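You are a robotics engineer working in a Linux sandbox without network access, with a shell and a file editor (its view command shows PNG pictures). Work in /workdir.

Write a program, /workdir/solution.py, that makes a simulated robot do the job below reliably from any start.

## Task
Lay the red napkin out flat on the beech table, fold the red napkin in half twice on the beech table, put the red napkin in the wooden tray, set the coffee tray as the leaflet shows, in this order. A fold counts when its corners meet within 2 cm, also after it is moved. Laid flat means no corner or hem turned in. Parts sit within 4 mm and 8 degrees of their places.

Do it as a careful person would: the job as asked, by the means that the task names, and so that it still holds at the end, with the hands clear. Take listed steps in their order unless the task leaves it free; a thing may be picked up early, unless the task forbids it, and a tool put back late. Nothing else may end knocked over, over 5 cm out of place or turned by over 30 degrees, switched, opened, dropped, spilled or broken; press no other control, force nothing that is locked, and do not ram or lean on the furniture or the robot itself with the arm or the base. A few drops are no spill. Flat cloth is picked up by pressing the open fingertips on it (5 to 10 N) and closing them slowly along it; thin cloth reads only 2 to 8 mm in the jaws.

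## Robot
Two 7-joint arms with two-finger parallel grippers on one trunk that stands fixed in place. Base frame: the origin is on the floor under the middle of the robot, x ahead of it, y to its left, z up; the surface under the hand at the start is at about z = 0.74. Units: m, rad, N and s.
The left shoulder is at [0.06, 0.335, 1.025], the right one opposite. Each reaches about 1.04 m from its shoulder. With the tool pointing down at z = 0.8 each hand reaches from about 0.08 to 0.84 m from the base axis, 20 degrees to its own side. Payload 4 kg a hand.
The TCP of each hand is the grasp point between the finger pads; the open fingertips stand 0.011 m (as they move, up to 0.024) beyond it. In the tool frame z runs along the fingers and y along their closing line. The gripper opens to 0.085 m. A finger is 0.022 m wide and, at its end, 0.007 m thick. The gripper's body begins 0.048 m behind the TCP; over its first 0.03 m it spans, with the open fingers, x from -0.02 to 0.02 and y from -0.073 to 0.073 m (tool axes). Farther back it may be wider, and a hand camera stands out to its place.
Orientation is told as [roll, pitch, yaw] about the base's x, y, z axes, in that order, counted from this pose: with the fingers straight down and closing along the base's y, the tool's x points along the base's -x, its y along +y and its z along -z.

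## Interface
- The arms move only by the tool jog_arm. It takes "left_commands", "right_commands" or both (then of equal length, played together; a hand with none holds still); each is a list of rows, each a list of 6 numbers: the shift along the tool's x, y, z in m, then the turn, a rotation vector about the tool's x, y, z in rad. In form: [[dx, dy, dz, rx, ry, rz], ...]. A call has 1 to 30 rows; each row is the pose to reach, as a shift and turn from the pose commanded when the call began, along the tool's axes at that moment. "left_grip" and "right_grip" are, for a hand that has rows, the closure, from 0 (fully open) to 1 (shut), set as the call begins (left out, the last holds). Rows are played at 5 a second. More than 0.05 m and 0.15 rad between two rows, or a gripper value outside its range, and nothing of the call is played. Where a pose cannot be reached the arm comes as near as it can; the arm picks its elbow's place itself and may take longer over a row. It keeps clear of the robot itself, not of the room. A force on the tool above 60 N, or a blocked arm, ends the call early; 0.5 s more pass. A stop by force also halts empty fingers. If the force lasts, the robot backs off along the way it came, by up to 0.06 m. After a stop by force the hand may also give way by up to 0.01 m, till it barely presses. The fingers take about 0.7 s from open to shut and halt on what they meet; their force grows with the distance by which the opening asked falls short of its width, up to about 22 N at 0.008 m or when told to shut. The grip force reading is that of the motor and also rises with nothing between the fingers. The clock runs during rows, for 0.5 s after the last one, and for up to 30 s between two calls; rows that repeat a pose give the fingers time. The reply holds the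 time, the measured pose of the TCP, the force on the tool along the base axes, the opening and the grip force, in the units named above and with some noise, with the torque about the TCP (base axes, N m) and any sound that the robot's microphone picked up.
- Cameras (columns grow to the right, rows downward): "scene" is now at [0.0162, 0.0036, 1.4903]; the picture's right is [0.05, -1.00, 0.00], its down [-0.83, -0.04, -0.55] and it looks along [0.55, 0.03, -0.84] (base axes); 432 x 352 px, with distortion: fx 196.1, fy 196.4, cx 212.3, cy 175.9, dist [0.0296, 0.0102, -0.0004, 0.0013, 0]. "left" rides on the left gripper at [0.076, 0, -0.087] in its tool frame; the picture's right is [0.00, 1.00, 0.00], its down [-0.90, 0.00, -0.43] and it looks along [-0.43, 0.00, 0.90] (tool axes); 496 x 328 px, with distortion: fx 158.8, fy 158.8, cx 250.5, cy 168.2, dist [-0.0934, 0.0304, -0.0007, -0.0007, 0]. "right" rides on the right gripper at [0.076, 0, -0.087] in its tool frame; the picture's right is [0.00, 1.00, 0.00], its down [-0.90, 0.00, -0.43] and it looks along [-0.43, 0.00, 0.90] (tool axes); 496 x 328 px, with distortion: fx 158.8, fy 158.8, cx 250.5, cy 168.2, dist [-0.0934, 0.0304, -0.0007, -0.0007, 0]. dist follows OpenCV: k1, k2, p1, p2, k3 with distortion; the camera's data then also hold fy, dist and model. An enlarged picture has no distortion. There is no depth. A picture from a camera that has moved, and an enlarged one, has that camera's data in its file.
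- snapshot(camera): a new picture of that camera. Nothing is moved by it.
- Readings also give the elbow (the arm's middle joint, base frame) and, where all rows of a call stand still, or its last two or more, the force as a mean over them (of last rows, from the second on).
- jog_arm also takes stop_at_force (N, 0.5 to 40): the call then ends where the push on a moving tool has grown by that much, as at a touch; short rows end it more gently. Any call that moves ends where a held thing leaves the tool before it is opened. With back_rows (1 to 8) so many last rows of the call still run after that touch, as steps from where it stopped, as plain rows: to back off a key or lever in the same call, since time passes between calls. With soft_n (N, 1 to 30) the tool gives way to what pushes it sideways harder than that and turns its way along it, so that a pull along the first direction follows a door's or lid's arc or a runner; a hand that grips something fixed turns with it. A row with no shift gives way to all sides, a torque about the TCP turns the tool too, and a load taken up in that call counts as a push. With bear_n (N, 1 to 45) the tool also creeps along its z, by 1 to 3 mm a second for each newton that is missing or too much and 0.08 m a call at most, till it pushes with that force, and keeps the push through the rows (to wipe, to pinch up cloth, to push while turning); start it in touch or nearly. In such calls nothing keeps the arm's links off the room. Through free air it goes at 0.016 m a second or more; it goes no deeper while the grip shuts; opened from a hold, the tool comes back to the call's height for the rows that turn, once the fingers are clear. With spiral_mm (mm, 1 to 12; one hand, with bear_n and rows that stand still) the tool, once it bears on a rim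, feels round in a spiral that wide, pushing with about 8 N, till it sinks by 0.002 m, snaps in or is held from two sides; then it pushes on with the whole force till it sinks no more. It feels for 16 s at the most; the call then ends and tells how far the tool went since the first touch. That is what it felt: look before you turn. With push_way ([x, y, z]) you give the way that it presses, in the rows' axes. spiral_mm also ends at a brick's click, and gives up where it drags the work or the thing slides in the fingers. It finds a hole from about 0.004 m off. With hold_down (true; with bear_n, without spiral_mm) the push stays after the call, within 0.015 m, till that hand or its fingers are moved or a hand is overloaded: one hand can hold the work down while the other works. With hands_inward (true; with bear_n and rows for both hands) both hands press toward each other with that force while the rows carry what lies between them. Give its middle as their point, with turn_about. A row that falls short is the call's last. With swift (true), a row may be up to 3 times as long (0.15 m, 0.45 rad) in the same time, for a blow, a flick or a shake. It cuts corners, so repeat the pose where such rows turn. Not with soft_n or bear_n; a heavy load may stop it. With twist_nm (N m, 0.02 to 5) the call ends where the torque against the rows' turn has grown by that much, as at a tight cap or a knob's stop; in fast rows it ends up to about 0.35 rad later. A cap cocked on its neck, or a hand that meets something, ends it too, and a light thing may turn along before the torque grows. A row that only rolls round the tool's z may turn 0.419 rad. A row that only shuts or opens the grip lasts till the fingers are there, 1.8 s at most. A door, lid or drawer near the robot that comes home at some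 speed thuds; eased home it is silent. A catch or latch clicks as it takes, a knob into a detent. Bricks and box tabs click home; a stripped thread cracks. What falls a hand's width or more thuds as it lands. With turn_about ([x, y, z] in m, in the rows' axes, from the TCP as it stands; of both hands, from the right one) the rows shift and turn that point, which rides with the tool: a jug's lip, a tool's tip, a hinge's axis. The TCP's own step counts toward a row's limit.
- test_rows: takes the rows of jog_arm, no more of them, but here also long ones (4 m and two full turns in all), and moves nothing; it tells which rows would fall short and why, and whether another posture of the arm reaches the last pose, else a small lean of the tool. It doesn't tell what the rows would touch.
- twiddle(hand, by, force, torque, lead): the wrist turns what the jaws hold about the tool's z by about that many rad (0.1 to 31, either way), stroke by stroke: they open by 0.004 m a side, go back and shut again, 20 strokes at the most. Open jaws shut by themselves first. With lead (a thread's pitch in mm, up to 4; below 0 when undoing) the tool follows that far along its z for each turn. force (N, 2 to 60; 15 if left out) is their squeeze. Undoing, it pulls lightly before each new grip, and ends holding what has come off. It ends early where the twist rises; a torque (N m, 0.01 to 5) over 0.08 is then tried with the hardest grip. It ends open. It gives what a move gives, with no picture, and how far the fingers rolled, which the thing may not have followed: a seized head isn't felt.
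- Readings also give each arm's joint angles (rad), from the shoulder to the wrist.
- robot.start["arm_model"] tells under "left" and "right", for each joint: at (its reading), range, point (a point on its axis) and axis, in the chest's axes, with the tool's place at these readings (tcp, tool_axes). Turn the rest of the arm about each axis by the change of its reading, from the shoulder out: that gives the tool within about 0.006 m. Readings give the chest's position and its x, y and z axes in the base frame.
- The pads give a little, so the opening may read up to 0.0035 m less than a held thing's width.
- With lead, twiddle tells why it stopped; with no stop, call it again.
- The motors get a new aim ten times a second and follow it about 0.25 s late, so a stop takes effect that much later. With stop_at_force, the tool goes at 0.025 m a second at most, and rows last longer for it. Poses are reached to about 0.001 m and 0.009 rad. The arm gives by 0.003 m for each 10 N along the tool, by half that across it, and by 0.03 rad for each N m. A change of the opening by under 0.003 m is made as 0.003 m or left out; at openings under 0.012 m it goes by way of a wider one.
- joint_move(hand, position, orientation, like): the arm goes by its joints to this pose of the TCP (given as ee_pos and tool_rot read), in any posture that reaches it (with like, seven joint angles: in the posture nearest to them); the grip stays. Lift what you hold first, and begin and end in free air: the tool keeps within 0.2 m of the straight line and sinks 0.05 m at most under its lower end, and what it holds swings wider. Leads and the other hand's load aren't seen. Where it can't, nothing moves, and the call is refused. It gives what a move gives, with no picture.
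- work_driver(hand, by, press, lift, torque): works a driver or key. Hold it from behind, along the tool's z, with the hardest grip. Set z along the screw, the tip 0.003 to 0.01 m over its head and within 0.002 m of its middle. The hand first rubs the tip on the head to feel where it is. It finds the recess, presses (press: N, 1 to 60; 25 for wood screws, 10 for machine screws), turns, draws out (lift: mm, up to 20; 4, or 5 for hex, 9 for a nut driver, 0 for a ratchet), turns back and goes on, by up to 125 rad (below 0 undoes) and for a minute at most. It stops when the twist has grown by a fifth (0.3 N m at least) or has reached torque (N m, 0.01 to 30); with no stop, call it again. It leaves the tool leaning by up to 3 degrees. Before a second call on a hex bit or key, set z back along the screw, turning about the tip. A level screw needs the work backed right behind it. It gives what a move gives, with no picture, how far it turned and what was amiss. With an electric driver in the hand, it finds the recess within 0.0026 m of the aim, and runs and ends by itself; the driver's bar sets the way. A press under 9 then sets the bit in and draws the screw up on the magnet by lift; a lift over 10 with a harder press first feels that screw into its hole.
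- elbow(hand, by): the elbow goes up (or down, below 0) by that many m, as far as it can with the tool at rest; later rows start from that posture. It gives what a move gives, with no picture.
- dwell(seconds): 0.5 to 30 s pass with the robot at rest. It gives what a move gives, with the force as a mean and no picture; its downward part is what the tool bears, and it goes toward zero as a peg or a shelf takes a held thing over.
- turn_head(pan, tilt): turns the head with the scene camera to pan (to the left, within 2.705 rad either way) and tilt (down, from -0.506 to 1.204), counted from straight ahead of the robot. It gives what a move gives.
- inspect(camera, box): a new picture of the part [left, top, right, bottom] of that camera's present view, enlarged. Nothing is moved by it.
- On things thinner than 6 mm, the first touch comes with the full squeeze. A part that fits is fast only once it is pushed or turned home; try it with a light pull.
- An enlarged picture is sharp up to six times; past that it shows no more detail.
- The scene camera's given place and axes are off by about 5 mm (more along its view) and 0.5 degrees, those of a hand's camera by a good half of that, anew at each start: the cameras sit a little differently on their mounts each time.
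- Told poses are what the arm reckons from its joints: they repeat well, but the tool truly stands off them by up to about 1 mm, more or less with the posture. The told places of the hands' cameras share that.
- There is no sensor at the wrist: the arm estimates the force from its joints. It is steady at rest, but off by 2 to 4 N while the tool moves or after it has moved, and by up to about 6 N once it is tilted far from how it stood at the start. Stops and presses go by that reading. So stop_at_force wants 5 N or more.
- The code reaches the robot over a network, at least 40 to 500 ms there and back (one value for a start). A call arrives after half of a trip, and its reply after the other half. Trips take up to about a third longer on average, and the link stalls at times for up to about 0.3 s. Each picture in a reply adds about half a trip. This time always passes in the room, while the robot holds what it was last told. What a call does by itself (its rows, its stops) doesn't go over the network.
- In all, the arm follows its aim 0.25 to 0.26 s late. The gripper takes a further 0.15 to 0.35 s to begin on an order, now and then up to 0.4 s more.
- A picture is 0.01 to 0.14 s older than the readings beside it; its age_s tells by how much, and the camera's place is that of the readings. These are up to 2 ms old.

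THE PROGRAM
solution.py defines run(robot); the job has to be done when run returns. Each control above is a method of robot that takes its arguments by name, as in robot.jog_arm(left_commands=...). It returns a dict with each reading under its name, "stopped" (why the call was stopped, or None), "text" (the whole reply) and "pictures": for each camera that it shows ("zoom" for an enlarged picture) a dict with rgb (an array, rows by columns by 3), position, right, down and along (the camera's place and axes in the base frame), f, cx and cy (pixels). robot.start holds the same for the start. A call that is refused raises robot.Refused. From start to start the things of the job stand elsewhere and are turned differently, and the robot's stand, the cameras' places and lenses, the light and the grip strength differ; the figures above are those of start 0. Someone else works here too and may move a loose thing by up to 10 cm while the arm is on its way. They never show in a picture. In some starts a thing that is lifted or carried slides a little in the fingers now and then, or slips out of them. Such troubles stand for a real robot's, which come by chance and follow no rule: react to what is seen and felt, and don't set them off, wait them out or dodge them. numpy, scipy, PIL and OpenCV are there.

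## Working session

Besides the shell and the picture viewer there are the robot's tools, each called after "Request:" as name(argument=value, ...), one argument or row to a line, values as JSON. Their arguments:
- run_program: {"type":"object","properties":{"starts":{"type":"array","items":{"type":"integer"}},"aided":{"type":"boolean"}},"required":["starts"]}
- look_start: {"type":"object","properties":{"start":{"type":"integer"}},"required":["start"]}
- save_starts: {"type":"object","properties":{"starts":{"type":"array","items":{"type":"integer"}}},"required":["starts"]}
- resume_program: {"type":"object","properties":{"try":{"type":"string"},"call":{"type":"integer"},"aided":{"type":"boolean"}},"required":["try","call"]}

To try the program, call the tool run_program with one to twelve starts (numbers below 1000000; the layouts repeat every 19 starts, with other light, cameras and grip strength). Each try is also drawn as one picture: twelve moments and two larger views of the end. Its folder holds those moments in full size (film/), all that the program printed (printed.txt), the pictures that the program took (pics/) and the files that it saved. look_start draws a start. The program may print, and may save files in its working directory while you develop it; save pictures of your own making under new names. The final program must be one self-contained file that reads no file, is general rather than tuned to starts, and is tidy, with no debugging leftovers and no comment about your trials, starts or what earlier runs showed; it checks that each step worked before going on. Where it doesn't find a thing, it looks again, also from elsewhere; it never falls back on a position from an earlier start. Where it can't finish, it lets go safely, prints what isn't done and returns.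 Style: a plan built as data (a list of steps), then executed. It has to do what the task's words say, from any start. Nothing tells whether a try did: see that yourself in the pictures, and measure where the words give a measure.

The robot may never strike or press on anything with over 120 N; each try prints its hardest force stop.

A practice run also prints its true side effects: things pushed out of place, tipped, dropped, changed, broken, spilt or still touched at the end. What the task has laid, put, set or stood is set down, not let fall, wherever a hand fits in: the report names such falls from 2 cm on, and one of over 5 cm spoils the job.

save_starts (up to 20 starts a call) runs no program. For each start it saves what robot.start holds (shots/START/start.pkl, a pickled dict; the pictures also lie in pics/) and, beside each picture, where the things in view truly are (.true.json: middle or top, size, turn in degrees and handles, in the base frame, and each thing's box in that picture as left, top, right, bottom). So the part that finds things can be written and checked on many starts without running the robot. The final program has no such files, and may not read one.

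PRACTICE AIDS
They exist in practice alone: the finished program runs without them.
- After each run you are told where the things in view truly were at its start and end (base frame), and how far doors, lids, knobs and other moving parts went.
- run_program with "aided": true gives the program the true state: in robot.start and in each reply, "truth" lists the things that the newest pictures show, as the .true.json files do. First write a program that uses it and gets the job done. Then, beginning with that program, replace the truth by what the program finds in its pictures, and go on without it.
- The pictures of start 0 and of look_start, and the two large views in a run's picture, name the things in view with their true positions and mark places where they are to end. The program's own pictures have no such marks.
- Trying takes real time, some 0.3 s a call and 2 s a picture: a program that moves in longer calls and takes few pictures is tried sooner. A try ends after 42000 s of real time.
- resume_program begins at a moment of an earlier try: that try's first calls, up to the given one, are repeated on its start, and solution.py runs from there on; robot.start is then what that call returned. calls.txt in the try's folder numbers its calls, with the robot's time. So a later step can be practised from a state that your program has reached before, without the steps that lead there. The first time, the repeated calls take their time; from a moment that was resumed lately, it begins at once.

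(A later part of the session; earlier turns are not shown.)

```bash
cd /workdir; cat src/40_handling.py src/42_flatten.py
```

```text
# ---------------------------------------------------------------- handling the napkin

SHUT_TIP = fingertip(0.0)
TRAY_FLOOR_Z = 0.745
HELD_GAP = 0.001         # the jaws read less than this when they are empty
RIDGE_INSET = 0.016      # from a hem to a pinch whose ridge runs away from that hem
RIDGE_OFFSET = 0.0255    # from a hem to a pinch whose ridge runs along that hem

# Discs that cover a hand seen from above: how far ahead of the TCP, how far aside, and the radius.
HAND_DISCS = np.array([(0, 0, 0.055), (-0.075, 0, 0.035), (0, 0.05, 0.022), (0, -0.05, 0.022)])


class Pinch:
    """A place to take the napkin by, and the heading of the ridge that the jaws raise there."""

    def __init__(self, spot, ridge, opening, lean=(0.0, 0.0)):
        self.spot, self.ridge, self.opening, self.lean = spot, ridge, opening, lean

    def tool(self, hand, height):
        """The pose with the open fingertips this high over the place."""
        z = TABLE_Z + height + fingertip(self.opening) - SHUT_TIP
        return within_reach(hand, fingertips_at(self.spot, z, self.ridge, self.lean))


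def fingertips_at(xy, z, yaw, lean=(0.0, 0.0)):
    """The pose that brings the shut fingertips here, with the hand leaning over by this vector of angles."""
    ahead, aside = turned(lean, -yaw)
    tool = pose(xy, z, yaw, ahead, -aside)
    tool[:3] -= SHUT_TIP * axes_of(tool)[:, 2]
    return tool


def within_reach(hand, tool):
    """The pose, leaned about its fingertips if the arm's reach asks for it."""
    leaned = leaned_into_reach(hand, tool)
    leaned[:3] += SHUT_TIP * (axes_of(tool)[:, 2] - axes_of(leaned)[:, 2])
    leaned[2] += 0.011 * abs(leaned[4] - tool[4])
    return leaned


def hand_discs(tool):
    return tool[:2] + turned(HAND_DISCS[:, :2], tool[5])


def awkwardness(room, hand, tool):
    """How ill a pose near the table suits an arm, and how near it comes to the leaflet."""
    x, y = hand_discs(tool).T
    return (3 * (not yaw_allowed(hand, tool)) + 60 * beyond_reach(hand, tool) + abs(tool[4])
            + 60 * max((x + HAND_DISCS[:, 2] - room.back(y)).max() - 0.015, 0))


def crowding(first, second):
    """By how much the two hands or their wrists would overlap."""
    radii = HAND_DISCS[:, 2]
    overlap = radii[:, None] + radii - length(hand_discs(first)[:, None] - hand_discs(second))
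    return max(overlap.max(), 0.125 - length(wrist_of(first) - wrist_of(second)), 0)


def level_corners(low, high):
    return at_height([low, high, (low[0], high[1]), (high[0], low[1])], TABLE_Z)


def see_cloth(job, picture, low, high, in_tray=False):
    """What a picture shows of the napkin, either on the bare table or inside the wooden tray."""
    room, view = job.room, TopView(picture, low, high, z=(TRAY_FLOOR_Z if in_tray else TABLE_Z) + 0.002)
    if in_tray:
        return Cloth(view, room.things["wooden tray"].outside_by(view.xy) < -0.008, tint_play=0.05)
    allowed = room.on_table(view.xy, -0.008) & (room.clearance(view.xy) > 0.004)
    return Cloth(view, allowed & (view.xy[..., 0] < room.back(view.xy[..., 1]) - 0.006))


def look_into_tray(job):
    tray = look_at_wooden_tray(job)
    picture = job.rig.enlarge("left", at_height(tray.corners(), TRAY_FLOOR_Z))
    return see_cloth(job, picture, tray.centre - 0.2, tray.centre + 0.2, in_tray=True)


def look_at_napkin(job):
    """The napkin as it lies between the trays, else anywhere on the table, else in the wooden tray."""
    room = job.room
    job.park()
    right, left = room.free_sides()
    for margin in (0.02, 0.3):
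        low = (room.front - 0.02, right - margin)
        high = (max(room.back(right), room.back(left)), left + margin)
        cloth = see_cloth(job, job.rig.enlarge("scene", level_corners(low, high)), low, high)
        if cloth.found and cloth.area > 0.005:
            return cloth
    cloth = look_into_tray(job)
    if not cloth.found:
        raise StepFailed("the napkin is not to be seen")
    return cloth


def follow(job, waypoints, **options):
    """Lead the hands through these sets of poses, also if the cloth leaves one of them on the way."""
    return job.rig.move({hand: [tools[hand] for tools in waypoints] for hand in waypoints[0]}, go_on=True, **options)


def holding(job, hands):
    return [hand for hand in hands if job.rig.gap(hand) > HELD_GAP]


def approach(job, cloth, pinches, least=0.65):
    """Hover over the pinches and correct them by the hands' own cameras.

    Tells whether the napkin is still there, which it is if it looks at least so much alike.
    """
    rig = job.rig
    hover = {hand: pinch.tool(hand, 0.105) for hand, pinch in pinches.items()}
    rig.dash({hand: [pose(0.7 * rig.aim[hand][:2] + 0.3 * tool[:2], 0.97, tool[5]), shifted(tool, 0.03), tool]
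              for hand, tool in hover.items()}, {hand: pinch.opening for hand, pinch in pinches.items()})
    for hand, pinch in pinches.items():
        if length(rig.aim[hand][:3] - hover[hand][:3]) > 0.01:
            return False
        shift, likeness = cloth.shift_to(TopView(rig.snapshot(hand), pinch.spot - 0.07, pinch.spot + 0.07), pinch.spot)
        if likeness < least - 0.2 * job.misses:
            return False
        if likeness > 0.55:
            pinch.spot = pinch.spot + shift
    return True


def slack_for(pinches):
    """How far each hand goes toward the other before closing, so that the jaws need not stretch the cloth."""
    if len(pinches) == 1:
        return dict.fromkeys(pinches, np.zeros(2))
    line = direction(pinches["left"].spot - pinches["right"].spot)
    return {hand: -SIDE[hand] * line * pinch.opening / 2 * abs(line @ unit(pinch.ridge + np.pi / 2))
            for hand, pinch in pinches.items()}


def press_and_close(job, pinches):
    rig, slack = job.rig, slack_for(pinches)
    rig.move({hand: pinch.tool(hand, 0.005) for hand, pinch in pinches.items()}, speed=0.14)
    rig.move({hand: [rig.aim[hand]] * 3 + [shifted(rig.aim[hand], xy=slack[hand])] for hand in pinches},
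             speed=0.04, bear_n=7)
    rig.stay(pinches, gap=0.0, rows=4, bear_n=7)


def take(job, cloth, pinches, least=0.65):
    """Pinch the napkin at these places. Tells whether every hand holds it; if not, none is left on it."""
    if approach(job, cloth, pinches, least):
        press_and_close(job, pinches)
        if len(holding(job, pinches)) == len(pinches):
            job.misses = 0
            return True
        let_go(job, {hand: pinch.opening for hand, pinch in pinches.items()},
               {hand: -slack for hand, slack in slack_for(pinches).items()})
    job.misses += 1
    return False


def let_go(job, openings, sweeps):
    """Open the fingers while they rest on the cloth and sweep it, which smooths the pinched ridge out again."""
    rig = job.rig
    rig.stay(openings, rows=2, bear_n=4)
    rig.move({hand: shifted(rig.aim[hand], xy=sweeps[hand]) for hand in openings}, openings,
             speed=0.04, rest=2, go_on=True, bear_n=4)
    rig.move({hand: shifted(rig.aim[hand], 0.06) for hand in openings}, speed=0.15, go_on=True)


# ---------------------------------------------------------------- laying the napkin flat

HANG_Z = 1.075           # of the fingertips, with the napkin hanging clear of the table
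TUCK = 0.010             # an outline that falls this far short of a corner has that corner turned in


class Hold(Pinch):
    """A pinch on the outline, with the way from there into the cloth, the hems it lies on and the corner it is."""

    def __init__(self, spot, ridge, opening, inward, worth, hems=(), corner=None):
        super().__init__(spot, ridge, opening)
        self.inward, self.worth, self.hems, self.corner = direction(inward), worth, set(hems) - {-1}, corner

    def with_yaw(self, yaw):
        hold = copy.copy(self)
        hold.ridge = yaw
        return hold


def corner_holds(corner, wider, hems=()):
    return [Hold(corner.xy + RIDGE_INSET * along + (RIDGE_OFFSET + wider / 2) * across, heading(along), 0.04 + wider,
                 along + across, 2 * corner.score - 0.7, hems, corner) for along, across in (corner.legs, corner.legs[::-1])]


def holds_on(job, cloth):
    """The places at which the napkin can be taken. Each miss makes the jaws open wider."""
    room, outline, normal, count = job.room, cloth.outline, cloth.normal, len(cloth.outline)
    wider = 0.008 * min(job.misses, 2)
    hem_at = np.full(count, -1)
    for number, (first, size) in enumerate(cloth.hem_runs()):
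        hem_at[(first + np.arange(size)) % count] = number if size > 30 else -1
    holds = [hold for corner in cloth.corners
             for hold in corner_holds(corner, wider, hem_at[[corner.index - 5, (corner.index + 5) % count]])]
    inward = np.roll(outline, 22, axis=0) + np.roll(outline, -22, axis=0) - 2 * outline
    sharpness = np.sum(inward * normal, axis=1) / 0.044
    tips = (sharpness == ndimage.maximum_filter1d(sharpness, 25, mode="wrap")) & (sharpness > 0.4)
    inward = inward * (sharpness > 0)[:, None] + 0.01 * normal
    spots = outline + 0.025 * inward / length(inward)[:, None]
    weave = cloth.weave_at(spots)
    for i in np.flatnonzero((tips | (np.arange(count) % 14 == 0)) & ~cloth.cut):
        if any(length(corner.xy - outline[i]) < 0.04 for corner in cloth.corners):
            continue
        if hem_at[i] >= 0 and sharpness[i] < 0.2:
            holds.append(Hold(outline[i] + RIDGE_INSET * normal[i], heading(normal[i]), 0.05 + wider, normal[i], 0.45,
                              [hem_at[i]]))
        else:
            holds += [Hold(spots[i], weave[i] + quarter, 0.05 + wider, inward[i], 0.7 * sharpness[i] * tips[i])
                      for quarter in (0, np.pi / 2)]

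    def free(hold):
        fingers = hold.spot + np.outer((1, -1), unit(hold.ridge + np.pi / 2)) * (hold.opening / 2 + 0.004)
        off_rim = np.abs(room.things["wooden tray"].outside_by(fingers) + 0.005).min() > 0.02
        return (room.on_table(fingers, 0.008).all() and room.clearance(fingers, but="wooden tray").min() > 0.02
                and off_rim and cloth.view.at(cloth.mask, hold.spot) > 0.5)

    return [hold for hold in holds if free(hold)]


def neighbouring_corners(first, second):
    return bool(first.corner and second.corner and first.corner.parity != second.corner.parity
                and min(first.corner.score, second.corner.score) > 0.77 and length(first.spot - second.spot) < 0.30)


def promise(first, second, last_hem):
    """How well the napkin is likely to open when it hangs from these two holds."""
    line = first.spot - second.spot
    span, worth = length(line), first.worth + second.worth
    if span < 0.15:
        return -np.inf
    worth += sum(0.4 * abs(unit(hold.ridge) @ line) / span for hold in (first, second) if hold.corner)
    if last_hem is not None and max(abs(hold.spot[0] - last_hem) for hold in (first, second)) < 0.065:
        worth -= 3
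    if neighbouring_corners(first, second):
        return worth + 3
    if first.hems & second.hems:
        return worth + 0.2 + 7 * span
    return worth - 8 * max(span - 0.24, 0) - 2 * bool(first.corner and second.corner)


class Spread:
    """One go at spreading the napkin: lift it, pull it taut between the hands, and draw it over the table.

    The hands lay it forward (way 1) or backward (way -1), whichever leaves the held hem leading, unless it is
    to be turned over.
    """

    def __init__(self, job, holds, turn_over=False):
        self.job, self.y, self.turn_over = job, job.strip_middle(), turn_over
        room = job.room
        far = min(room.back(self.y + 0.17), room.back(self.y - 0.17))
        self.turn, self.way, self.span, self.widest, self.by_hem = 0.0, 1, 0.0, 0.0, False
        if len(holds) == 2:
            left, right = holds["left"], holds["right"]
            line = left.spot - right.spot
            self.turn = wrap(np.pi / 2 - heading(line))
            self.span = length(line) - sum(length(slack) for slack in slack_for(holds).values())
            self.widest = min(0.35, 2 * min(abs(side - self.y) for side in room.free_sides()) - 0.13)
            self.by_hem = neighbouring_corners(left, right) or bool(left.hems & right.hems)
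            if self.by_hem and not turn_over and turned(left.inward + right.inward, self.turn)[0] > 0:
                self.way = -1
            if neighbouring_corners(left, right):
                self.widest = NAPKIN - sum(RIDGE_INSET if abs(unit(hold.ridge) @ direction(line)) > 0.707
                                           else RIDGE_OFFSET + hold.opening / 2 for hold in (left, right))
        self.end = min(far - 0.085, room.front + 0.305) if self.way > 0 else room.front + 0.075
        self.start = room.front + 0.03 if self.way > 0 else min(self.end + 0.33, far - 0.015)
        choices = [self._wrist_choices(hand, hold) for hand, hold in holds.items()]
        self.cost, best = min(((self._cost(choice), choice) for choice in itertools.product(*choices)),
                              key=lambda option: option[0])
        self.holds = {hand: hold for hand, (_, hold, _) in zip(holds, best)}
        self.last_yaws = {hand: yaw for hand, (_, _, yaw) in zip(holds, best)}

    def _wrist_choices(self, hand, hold):
        """The best ways to turn a wrist: what each costs, the hold with its yaw, and the yaw at the end."""
        room, choices = self.job.room, []
        middle = middle_yaw(hand, hold.spot)
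        nearest = middle + wrap(hold.ridge - middle, np.pi)
        for yaw in (nearest, nearest - np.sign(nearest - middle) * np.pi):
            first = awkwardness(room, hand, hold.with_yaw(yaw).tool(hand, 0.0))
            below = np.floor((yaw + self.turn) / (np.pi / 2))
            for last_yaw in np.pi / 2 * (below + np.arange(*((0, 2) if self.span else (-1, 3)))):
                last = fingertips_at((self.end, self.y + SIDE[hand] * self.span / 2), TABLE_Z, last_yaw)
                twist = abs(last_yaw - yaw - self.turn) * (1.5 if self.by_hem else 0.25)
                trailing = self.way * turned(hold.inward, last_yaw - yaw)[0] * (-1 if self.turn_over else 1)
                cost = first + awkwardness(room, hand, within_reach(hand, last)) + twist + 0.8 * max(trailing, 0)
                choices.append((cost + 0.02 * abs(SIDE[hand] * yaw - 1.6), hold.with_yaw(yaw), last_yaw))
        return choices

    def _cost(self, choice):
        cost = sum(part[0] for part in choice)
        if len(choice) == 1:
            return cost
        holds = {hand: hold for hand, (_, hold, _) in zip(HANDS, choice)}
        slack = slack_for(holds)
        down = [shifted(hold.tool(hand, 0.0), xy=slack[hand]) for hand, hold in holds.items()]
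        pairs = [down, [shifted(tool, xy=0.2 * (PARKED[hand][:2] - tool[:2])) for hand, tool in zip(HANDS, down)],
                 [pose((0, SIDE[hand] * self.span / 2), 1, yaw) for hand, (_, _, yaw) in zip(HANDS, choice)]]
        return (cost + 100 * max(crowding(*pair) for pair in pairs) + 4 * max(abs(self.turn) - 1.65, 0)
                + 0.08 * abs(self.turn) + 0.3 * (self.way < 0))

    def _poses(self, hands, middle, z, span, part=1.0):
        """The hands about this middle, with this part of their turn done."""
        line = unit(np.pi / 2 - (1 - part) * self.turn)
        yaws = {hand: (1 - part) * self.holds[hand].ridge + part * self.last_yaws[hand] for hand in hands}
        return {hand: within_reach(hand, fingertips_at(middle + SIDE[hand] * line * span / 2, z, yaws[hand]))
                for hand in hands}

    def _tips(self, hands):
        rig = self.job.rig
        tips = np.array([(rig.aim[hand][:3] + SHUT_TIP * axes_of(rig.aim[hand])[:, 2])[:2] for hand in hands])
        return tips.mean(axis=0), length(tips[0] - tips[-1])

    def run(self, cloth):
        """Tells whether all the hands held the napkin to the end."""
        job, rig = self.job, self.job.rig
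        if not take(job, cloth, self.holds, least=0.1):
            return False
        hands = list(self.holds)
        taken, span = self._tips(hands)
        above = np.array([self.start, self.y])
        follow(job, [self._poses(hands, taken + part * (above - taken), z, span, part)
                     for part, z in ((0, 0.80), (0.25, 0.90), (0.5, 0.98), (0.75, 1.04), (1, HANG_Z))])
        if len(holding(job, hands)) == 2 and self.widest > span + 0.004:
            taut = not rig.move(self._poses(hands, above, HANG_Z, self.widest), stop_at_force=5)
            span = self._tips(hands)[1] - 0.01 * taut
        held = holding(job, hands)
        if len(held) == 1 < len(hands):
            job.park(set(hands) - set(held))
            span = 0.0
        if held:
            self._lay(held, span)
        return held == hands

    def _lay(self, hands, span):
        """Lay the napkin down behind the hands: drawn over the table's front edge, or lowered toward the robot."""
        front, start, end, way = self.job.room.front, self.start, self.end, self.way
        if way > 0:
            behind = max(front - 0.045, 0.175)
            path = [(behind, 1.035), (behind, 0.915), (front + 0.11, 0.80)]
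        else:
            path = [(start + part * (end - start), z) for part, z in ((0, 1.035), (0.2, 0.985), (0.5, 0.90), (0.8, 0.815))]
        path += [(end + 0.008 * way, 0.772), (end, TABLE_Z + 0.004)]
        follow(self.job, [self._poses(hands, np.array([x, self.y]), z, span) for x, z in path], speed=0.18)
        sweeps = {}
        for hand in hands:
            outward, across = np.array([way, SIDE[hand] * (span > 0)]), unit(self.last_yaws[hand] + np.pi / 2)
            sweeps[hand] = outward * (0.015, 0.004) + across * (across @ outward) * self.holds[hand].opening / 2
        let_go(self.job, {hand: self.holds[hand].opening + 0.004 for hand in hands}, sweeps)


def plan_spread(job, cloth, last_hem, one_handed):
    """The most promising way to lift the napkin that also suits the arms."""
    holds = holds_on(job, cloth)
    if not holds:
        raise StepFailed("no part of the napkin lies free")
    for hold in holds:
        hold.worth += job.chance.normal(0, 0.06 + 0.15 * job.misses)
    pairs = [(promise(*pair, last_hem), pair) for pair in itertools.combinations(holds, 2) if not one_handed]
    best, best_value = None, -1.0
    for value, pair in sorted(pairs, key=lambda option: -option[0])[:80]:
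        for left, right in (pair, pair[::-1]):
            if value > best_value and left.spot[1] > right.spot[1] - 0.06:
                spread = Spread(job, {"left": left, "right": right})
                if value - spread.cost > best_value and spread.cost < 2:
                    best, best_value = spread, value - spread.cost
    if best:
        return best
    singles = sorted(holds, key=lambda hold: -hold.worth - 4 * length(hold.spot - cloth.middle))[:6]
    spreads = [(hold, Spread(job, {hand: hold})) for hold in singles for hand in HANDS]
    return min(spreads, key=lambda option: option[1].cost + 0.1 * singles.index(option[0]))[1]


def plan_turning_over(job, cloth):
    """A lay that turns the napkin over, so that its most blunted corner comes to lie near, with the tuck on top."""
    frame = cloth.frame()
    legs = [[direction(frame[(k + step) % 4] - frame[k]) for step in (1, -1)] for k in range(4)]
    holds = [corner_holds(Corner(frame[k], legs[k], (k, 0), 1.0, 0), 0.0) for k in range(4)]
    spreads = [Spread(job, {"left": left, "right": right}, turn_over=True)
               for k in range(4) if np.argmax(cloth.blunted()) not in (k, (k + 1) % 4)
               for left, right in itertools.product(holds[k], holds[(k + 1) % 4]) if left.spot[1] > right.spot[1] - 0.06]
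    return min(spreads, key=lambda spread: spread.cost)


def stroke_corners(job, cloth, pairs, stretch):
    """Run the shut fingertips out over these pairs of corners, which turns them back out, and then pull them apart."""
    rig, frame = job.rig, cloth.frame()
    for pair in pairs:
        corners = dict(zip(HANDS, frame[list(pair)]))
        outward = {hand: direction(corner - frame.mean(axis=0)) for hand, corner in corners.items()}
        ends = {hand: Pinch(corners[hand] - 0.014 * outward[hand], SIDE[hand] * np.pi / 2, 0.0) for hand in HANDS}
        if not approach(job, cloth, ends, least=0.4):
            job.misses += 1
            return
        job.misses = 0
        first, last = ({hand: shifted(end.tool(hand, 0.004), xy=-back * outward[hand]) for hand, end in ends.items()}
                       for back in (0.041, 0.0))
        follow(job, [{hand: shifted(tool, 0.025) for hand, tool in first.items()}])
        follow(job, [first, last], speed=0.06)
        if stretch:
            pull = np.clip((NAPKIN * np.sqrt(2) - length(corners["left"] - corners["right"])) / 2, 0, 0.015) + 0.004
            rig.move({hand: [last[hand]] * 3 + [shifted(last[hand], xy=pull * outward[hand])] for hand in HANDS},
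                     speed=0.04, rest=1, bear_n=5)
        rig.move({hand: shifted(rig.aim[hand], 0.08) for hand in HANDS}, speed=0.15)


def is_whole_square(cloth, slack):
    """Whether the outline is the whole napkin, with no hem turned in."""
    return (cloth.area > (0.965 - 3 * slack) * NAPKIN ** 2 and cloth.sides().min() > 0.282 - slack
            and cloth.bulge() < 0.012 + slack / 2 and cloth.hem.mean() > 0.8 - 2 * slack)


def flatten(job):
    """Spread the napkin again and again, each time by the best places that show, and smooth it, till it lies flat."""
    areas, last_hem, smoothed, eased = [], None, 0, 0.0
    while job.patience() > 0:
        cloth = look_at_napkin(job)
        if smoothed and is_whole_square(cloth, eased) and cloth.blunted().max() < TUCK + eased / 2:
            return
        if smoothed < 2 and is_whole_square(cloth, 0.012 if smoothed else 0.03):
            stroke_corners(job, cloth, [(0, 2), (1, 3)], stretch=True)
            smoothed, eased = smoothed + 1, min(eased + 0.002, 0.008)
            continue
        if smoothed and is_whole_square(cloth, 0.02) and cloth.blunted().max() > TUCK:
            spread = plan_turning_over(job, cloth)
        else:
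            areas += [cloth.area] * (not job.misses)
            stuck = len(areas) > 3 and max(areas[-3:]) < 0.58 * NAPKIN ** 2
            spread = plan_spread(job, cloth, last_hem, one_handed=stuck or job.misses > 3)
        if len(spread.holds) == 1:
            areas.clear()
        if spread.run(cloth):
            last_hem = spread.end if spread.by_hem else None
            if spread.turn_over:
                stroke_corners(job, look_at_napkin(job), [(1, 2)], stretch=False)
        smoothed = 0
    raise StepFailed("the napkin would not lie flat")
```

```bash
cd /workdir; cat src/45_fold.py src/90_plan.py; cat dev/wa.py; cat dev/mk.sh
```

```text
# ---------------------------------------------------------------- folding the napkin and putting it away

FORWARD = np.array([1.0, 0.0])
PAGE_DEPTH = 0.046       # from the hem to the fingertips that hold it for the second fold
PAGE_ASIDE = 0.005       # from that hem's middle toward the loose corners
PAGE_SHORT = 0.003       # the top layer is laid this much short, as the layer under it comes out longer
TOW_DEPTH = 0.056        # from the folded napkin's corner to the fingertips that tow it
OUTER_LAYER = 0.291      # the lengths of the top and the bottom layer together
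TRIES = 4

# The fingertips' way in the second fold: how far past the crease as a part of their first distance from it, the
# height, and how far the hand leans ahead.
FOLD_ARC = [(-1.0, 0.775, 0.0), (-0.75, 0.812, 0.0), (-0.4, 0.832, 0.1), (0.0, 0.838, 0.25), (0.4, 0.828, 0.45),
            (0.8, 0.795, 0.62), (1.05, 0.758, 0.82)]
PIN_DEPTH = 0.103        # from its hem to where the turned half is watched and then pinned
PIN_LEAN = 0.65
FINGER_THICKNESS = 0.007


def is_rectangle(cloth, size, slack):
    """Whether the outline is a rectangle of this depth and width."""
    return cloth.found and np.abs(cloth.sides() - np.tile(size, 2)).max() < slack and cloth.bulge() < slack


def shortfall(stripes_now, stripes_before):
    """How far the top layer's hem lies inside the outline, going by how far its stripes have moved in."""
    return wrap(stripes_now - stripes_before - 0.01, CHECK_PERIOD) + 0.01


def corner_spread(job, cloth, number):
    """How far apart the four loose corners lie, at this corner of the twice folded napkin's outline.

    The stripes tell the top one, the outline the one that stands out most, and the sides' lengths those hidden below.
    """
    corner, legs = cloth.frame_corner(number)
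    top = shortfall(cloth.corner_stripes(number), job.top_stripes)
    near = cloth.outline[length(cloth.outline - corner) < 0.04]
    outermost = ((near - corner) @ legs.T).min(axis=0, initial=0.0)
    hem_side, crease_side = cloth.sides()[[number, number - 1]]
    hidden = np.array([hem_side - NAPKIN / 2 - top[0], 2 * crease_side - top[1] - OUTER_LAYER])
    return length(np.ptp([top, outermost, np.maximum(hidden, 0)], axis=0))


def corners_meet(job, cloth, where):
    """Whether the napkin lies smoothly folded in four, with its loose corners together near this place."""
    return (is_rectangle(cloth, (NAPKIN / 2, NAPKIN / 2), 0.016) and min(map(cloth.evenness, range(4))) > 0.6
            and corner_spread(job, cloth, np.argmin(length(cloth.frame() - where))) < 0.017)


def side_middles(cloth):
    """The middles of a rectangular outline's left and right edges, and the direction from the right one to the left."""
    frame = cloth.frame()
    left, right = frame[:2].mean(axis=0), frame[2:].mean(axis=0)
    line = direction(left - right)
    return cloth.edge_towards(left, line), cloth.edge_towards(right, -line), line


def views_of(job, size):
    """The napkin as it shows at each try at taking it, for as long as it is a rectangle of this size."""
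    for _ in range(TRIES):
        cloth = look_at_napkin(job)
        if not is_rectangle(cloth, size, 0.025):
            raise StepFailed("the napkin has lost its shape")
        yield cloth
    raise StepFailed("the napkin could not be picked up")


def fold_once(job):
    """Lift the napkin by the middles of its side hems, so that it hangs folded, and draw it onto the table."""
    rig, front = job.rig, job.room.front
    y = min(job.strip_middle() + 0.03, job.room.free_sides()[1] - 0.19)
    for cloth in views_of(job, (NAPKIN, NAPKIN)):
        left, right, line = side_middles(cloth)
        pinches = {hand: Pinch(edge - SIDE[hand] * RIDGE_INSET * line, heading(line) - np.pi * (hand == "right"),
                               0.042 + 0.004 * job.misses) for hand, edge in zip(HANDS, (left, right))}
        if take(job, cloth, pinches):
            break
    job.top_stripes = cloth.corner_stripes(0)
    span = length(pinches["left"].spot - pinches["right"].spot)
    path = [{hand: fingertips_at(pinch.spot, 0.92, pinch.ridge) for hand, pinch in pinches.items()}]
    path += [{hand: fingertips_at((front + x, y + SIDE[hand] * span / 2), z, SIDE[hand] * np.pi / 2, 0.55 * FORWARD)
              for hand in HANDS} for x, z in ((0.0, 0.93), (-0.06, 0.92), (-0.06, 0.81), (0.06, 0.77), (0.225, 0.751))]
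    follow(job, path, speed=0.15, rest=1)
    rig.stay(HANDS, gap=0.02, rows=2)
    follow(job, [{hand: shifted(rig.aim[hand], up, ahead * FORWARD) for hand in HANDS}
                 for ahead, up in ((0.03, 0.0), (0.045, 0.07))], speed=0.1)
    if not is_rectangle(look_at_napkin(job), (NAPKIN / 2, NAPKIN), 0.017):
        raise StepFailed("the first fold is not true")


def scoop(job, hand, cloth, edge, outward, depth):
    """Take all layers at this point of an edge. Returns where the fingertips hold them, or None.

    One finger holds the layers down, this far in, while the other, on the table, pushes them all up against it.
    """
    rig, opening = job.rig, depth + 0.008
    pinch = Pinch(edge - (depth - opening / 2) * outward, across_yaw(hand, outward), opening, 0.05 * outward)
    if approach(job, cloth, {hand: pinch}):
        rig.move({hand: pinch.tool(hand, 0.005)}, speed=0.12)
        rig.stay([hand], rows=5, bear_n=8)
        for gap in opening * np.array([2, 1, 0]) / 3:
            rig.move({hand: shifted(rig.aim[hand], xy=-opening / 6 * outward)}, {hand: gap}, speed=0.02, bear_n=8)
        if holding(job, [hand]):
            job.misses = 0
            return pinch.spot - opening / 2 * outward
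        let_go(job, {hand: opening}, {hand: opening / 2 * outward})
    job.misses += 1
    return None


def across_yaw(hand, line):
    """The yaw at which a hand's jaws close along this line, which runs about sideways."""
    return SIDE[hand] * np.pi + wrap(heading(line) + np.pi / 2, np.pi)


def lead(job, hand, tools, **options):
    follow(job, [{hand: within_reach(hand, tool)} for tool in tools], **options)


def draw_page_home(job, hem, way, first_stripe):
    """Watch the turned half's stripes from above, and draw it on till its hem will come to lie on the hem below.

    Returns the middle of the hem below.
    """
    rig, forward = job.rig, turned(way, np.pi / 2)
    rig.dash({"left": pose(hem - 0.165 * way, 1.03, heading(-way))}, {"left": FULL_GAP})
    low, high = hem - (0.13, 0.06), hem + (0.13, 0.2)
    for look in range(2):
        cloth = see_cloth(job, rig.enlarge("left", level_corners(low, high)), low, high)
        if not cloth.found:
            break
        if look == 0:
            ends = [cloth.edge_towards(hem + aside * forward, way) for aside in (-0.064, 0.008, 0.021, 0.034, 0.047, 0.06)]
            hem = hem + way * np.clip(np.percentile((ends - hem) @ way, 25), -0.02, 0.02)
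        short = shortfall(cloth.first_stripe(hem - PAGE_ASIDE * forward, -way, PIN_DEPTH), first_stripe) - PAGE_SHORT
        if abs(short) < 0.003:
            break
        rig.move({"right": shifted(rig.aim["right"], xy=np.clip(short, -0.01, 0.02) * way)}, speed=0.05, rest=1, go_on=True)
    return hem


def fold_again(job):
    """Scoop up the folded strip's left end and turn it over like a page. The other hand pins it while the jaws let go."""
    rig = job.rig
    for cloth in views_of(job, (NAPKIN / 2, NAPKIN)):
        left, right, line = side_middles(cloth)
        way, nearer, radius = -line, turned(line, np.pi / 2), length(left - right) / 2 - PAGE_DEPTH
        tips = scoop(job, "right", cloth, cloth.edge_towards(left + PAGE_ASIDE * nearer, line), line, PAGE_DEPTH)
        if tips is not None:
            break
    lead(job, "right", [fingertips_at(tips + (1 + part) * radius * way, z, across_yaw("right", way), lean * way)
                        for part, z, lean in FOLD_ARC], speed=0.12, rest=1)
    hem = tips + (2 * radius + PAGE_DEPTH) * way - PAGE_ASIDE * nearer
    hem = draw_page_home(job, hem, way, cloth.first_stripe(left + PAGE_ASIDE * nearer, way, PIN_DEPTH))
    pin = fingertips_at(hem - PIN_DEPTH * way + PAGE_ASIDE * nearer, TABLE_Z + 0.002 + FINGER_THICKNESS * np.sin(PIN_LEAN),
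                        across_yaw("left", way), PIN_LEAN * line)
    rig.dash({"left": [shifted(pin, 0.16, 0.02 * line), shifted(pin, 0.055)]}, {"left": 0.0})
    lead(job, "left", [shifted(pin, 0.012)], speed=0.1)
    lead(job, "left", [pin], speed=0.025, rest=1)
    lean = FOLD_ARC[-1][2]
    for gap in (0.025, 0.05):
        rig.move({"right": shifted(rig.aim["right"], 0.0125 * np.sin(lean), -0.0125 * np.cos(lean) * way)}, {"right": gap},
                 speed=0.03, go_on=True)
    lead(job, "right", [shifted(rig.aim["right"], up, on * way) for up, on in ((0.003, 0.04), (0.06, 0.05))], speed=0.08)
    follow(job, [{hand: shifted(rig.aim[hand], 0.07) for hand in HANDS}], speed=0.1)
    if not corners_meet(job, look_at_napkin(job), hem + NAPKIN / 4 * nearer):
        raise StepFailed("the second fold is not true")


def put_away(job):
    """Scoop the folded napkin up by the corner where all its layers join, and tow it over the rim into the wooden tray."""
    rig, tray = job.rig, look_at_wooden_tray(job)
    for cloth in views_of(job, (NAPKIN / 2, NAPKIN / 2)):
        joined, _, loose, _ = cloth.frame()
        outward = direction(joined - loose)
        tips = scoop(job, "left", cloth, cloth.edge_towards(joined, outward), outward, TOW_DEPTH)
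        if tips is not None:
            break
    straight = heading(tray.centre - tips)
    way = unit(straight + np.clip(wrap(tray.yaw + np.pi / 4 - straight, np.pi / 2), -0.3, 0.3))
    end, yaw = tray.centre + (NAPKIN / np.sqrt(8) - TOW_DEPTH + 0.004) * way, across_yaw("left", way)
    path = [fingertips_at(tips + 0.03 * outward, 0.78, across_yaw("left", outward))]
    path += [fingertips_at(end - back * way, z, yaw)
             for back, z in ((0.24, 0.795), (0.1, 0.795), (0.04, 0.777), (0.0, TRAY_FLOOR_Z + 0.011))]
    lead(job, "left", path, speed=0.1, spin=0.5, rest=1)
    for gap in TOW_DEPTH * np.array([1, 2, 3]) / 3:
        rig.move({"left": shifted(rig.aim["left"], xy=TOW_DEPTH / 6 * way)}, {"left": gap}, speed=0.025, go_on=True)
    rig.move({"left": shifted(rig.aim["left"], 0.06)}, speed=0.12, go_on=True)
    if not corners_meet(job, look_into_tray(job), tray.centre - 0.1 * way):
        raise StepFailed("the napkin does not lie folded in the wooden tray")


# ---------------------------------------------------------------- the plan

# For each step: what it is to do, the function that does and checks it, its arguments, and the step to go back to.
Step = collections.namedtuple("Step", "aim action arguments go_back_to", defaults=((), None))
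LAY_FLAT = Step("lay the napkin out flat", flatten)
RETURN_TRAY = Step("slide the wooden tray back to its place", return_wooden_tray)
PLAN = [
    Step("find the things on the table", survey),
    Step("make room for the napkin", make_room),
    LAY_FLAT,
    Step("fold the napkin in half", fold_once, go_back_to=LAY_FLAT),
    Step("fold the napkin in half again", fold_again, go_back_to=LAY_FLAT),
    Step("put the napkin in the wooden tray", put_away, go_back_to=LAY_FLAT),
    RETURN_TRAY,
    Step("find the rings on the coffee tray", gauge_camera),
    Step("stand the saucer on its ring", set_part, ["saucer"]),
    Step("stand the cup on the saucer, handle to the right", set_part, ["cup"]),
    Step("stand the tumbler on its ring", set_part, ["tumbler"]),
    Step("stand the sweet dish on its ring", set_part, ["dish"]),
    Step("put the lid on the dish", set_part, ["lid"]),
    Step("stand the bottle on its ring, label to the front", set_part, ["bottle"]),
    Step("take the hands clear", Job.park),
]


def let_go_safely(job):
    """Lower whatever a hand still holds till it rests, open that hand, and take both hands clear."""
    rig = job.rig
    for hand in holding(job, HANDS):
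        if rig.reply[hand + "_grasp_force"] > 5:
            rig.move({hand: shifted(rig.aim[hand], TABLE_Z + 0.03 - rig.aim[hand][2])}, speed=0.025, stop_at_force=6)
            rig.stay([hand], gap=rig.gap(hand) + 0.02)
    job.park()


def work_through(job, plan):
    """Do the steps in turn. Returns those that are not done."""
    index = 0
    while index < len(plan):
        step = plan[index]
        try:
            step.action(job, *step.arguments)
            print(f"{job.rig.reply['time']:.0f} s, done: {step.aim}")
            index += 1
        except (StepFailed, job.rig.robot.Refused) as trouble:
            print(f"{job.rig.reply['time']:.0f} s, could not {step.aim}: {trouble}")
            let_go_safely(job)
            if step.go_back_to is None or job.patience() <= 0:
                break
            index = plan.index(step.go_back_to)
    return plan[index:]


def run(robot):
    job = Job(robot)
    not_done = work_through(job, PLAN)
    if RETURN_TRAY in not_done[1:] and job.tray_shift.any() and not work_through(job, [RETURN_TRAY, PLAN[-1]]):
        not_done.remove(RETURN_TRAY)
    if not_done:
        print("Not done: " + "; ".join(step.aim for step in not_done))


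import builtins as _b
_SHORT={'find the things on the table':'survey','make room for the napkin':'room','lay the napkin out flat':'flat','fold the napkin in half':'fold1','fold the napkin in half again':'fold2','put the napkin in the wooden tray':'tray','slide the wooden tray back to its place':'back'}
T0=_time.time()
def real(): return _time.time()-T0
_PHASE=['']
def print(*a,**k):
    s=' '.join(map(str,a)); log('PRINT',s,'real %.0f'%real())
    m=re.match(r'(\d+) s, done: (.*)',s); n=TRUTH.get('red napkin')
    if m:
        w=_SHORT.get(m[2]); _PHASE[0]=w
        if w=='flat': _b.print('flat',m[1],n and n['lies_open'],end='; ')
        elif w=='fold1': _b.print(w,n and apart()[:2],end='; ')
        elif w in('fold2','tray'): _b.print(w,m[1],n and apart()[-1],end='; ')
        elif m[2].startswith('take the hands'): _b.print('end',m[1],end='; ')
    else:
        if 'could not' in s: _PHASE[0]=''; s=s.split(':')[-1]+' %s'%(n and (apart()[:2],apart()[-1]),)
        _b.print(s,**{'end':'; ',**k})
_look2=look_at_napkin
def look_at_napkin(job):
    c=_look2(job)
    if real()>REAL_FLAT and _PHASE[0] not in('flat','fold1','fold2') and not is_whole_square(c,0.004) or real()>REAL_FLAT+1500: raise TimeUp()
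    return c
_spread=corner_spread
def corner_spread(job,cloth,number):
    o=_spread(job,cloth,number); log('SPREAD %.1f true %s'%(1000*o,apart()[-1])); _b.print('(est %.0f)'%(1000*o),end=' '); return o
_wrap('look_for_fallen',lambda o,job,name,xy: log('FALLEN',name,o and ('%.2f'%o.score,r3(o.middle),r3(o.axes[:,2],2)),TRUTH.get(FULL[name])))
def topple(job,name):
    rig=job.rig; part=find_part(job,name); posts=obstacles(job,name); S=part.shape; opts=[]
    for yaw in np.radians(np.arange(0,360,15)):
        grip=Grip(name,yaw,0.0); tool=grip.tool(part)
        for sense in(1,-1):
            t=tool.copy(); t[4]+=sense*0.95; held=grip.held(name,t); t[2]+=FLOOR_Z+0.004-held.bounds(0.0)[:,2].min(); held=grip.held(name,t)
            way=direction(held.axes[:2,2]); lie=held.foot[:2]+np.outer(np.linspace(0,S.height,5),way)
            room=min([(length(lie-(x,y))-r-S.radius).min() for x,y,_,r in posts]+[(-job.room.things['crockery tray'].outside_by(lie)-S.radius).min()])
            handle=[(*part.place(CUP_HANDLE),0.009)]*(name=='cup')
            opts.append((strain(job,tool,hand_points(grip.opening),posts+handle)+strain(job,t,hand_points(grip.opening),posts)-100*min(room,0.01)+4*max(-3.8-t[5],0)+8*max(-axes_of(t)[:2,2]@direction(t[:2]-(0.06,-0.335))-0.6,0),grip,t))
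    c,grip,t=min(opts,key=lambda o:o[0]); log('TOPPLE',name,c,r3(t))
    if not pick_up(job,part,grip): return
    rig.move({'right':[shifted(rig.aim['right'],0.08),shifted(t,0.08)]},speed=0.1,spin=0.6)
    rig.move({'right':t},speed=0.06,rest=1); rig.stay(['right'],gap=min(grip.opening+0.01,FULL_GAP),rows=3)
    back=t.copy(); back[:3]-=0.05*axes_of(t)[:,2]
    rig.move({'right':[back,shifted(back,0.08)]},speed=0.08,go_on=True)
    job.park(['right'])
    for _ in range(3):
        part=find_part(job,name); print(name,'fallen' if part.fallen else 'stands',TRUTH[FULL[name]]['tilt'])
        if not part.fallen: break
        stand_up(job,part)
        if rig.wound_up('right'): job.park(['right'])
REAL_FLAT=5000
def run(robot):
    job=Job(Spy(robot)); log('START',_time.time())
    cut=PLAN.index(RETURN_TRAY)
    try:
        work_through(job,PLAN[:cut+1])
    except TimeUp: print('time up',job.rig.reply['time'])
    except Exception: log(_tb.format_exc()); print(_tb.format_exc()[-300:])
    log('MID',_time.time(),job.rig.reply['time'])
    names=['tumbler','bottle','cup']; k=int(job.room.things['coffee tray'].centre[0]*1e4)%3
    try:
        for i,name in enumerate(names[k:]+names[:k]):
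            if real()>REAL_FLAT+200: break
            if i==0: gauge_camera(job)
            try: topple(job,name)
            except StepFailed as e: print(e); let_go_safely(job)
    except Exception: log(_tb.format_exc()); print(_tb.format_exc()[-300:])
    log('END',_time.time())
#!/bin/bash
# mk.sh experiment.py
cd /workdir; cat src/[1-8]*.py dev/wrap.py dev/wrapc.py dev/draw.py "$1" > solution.py; python3 -m py_compile solution.py && python3 -m pyflakes solution.py 2>/dev/null | grep -v redefinition | head
```

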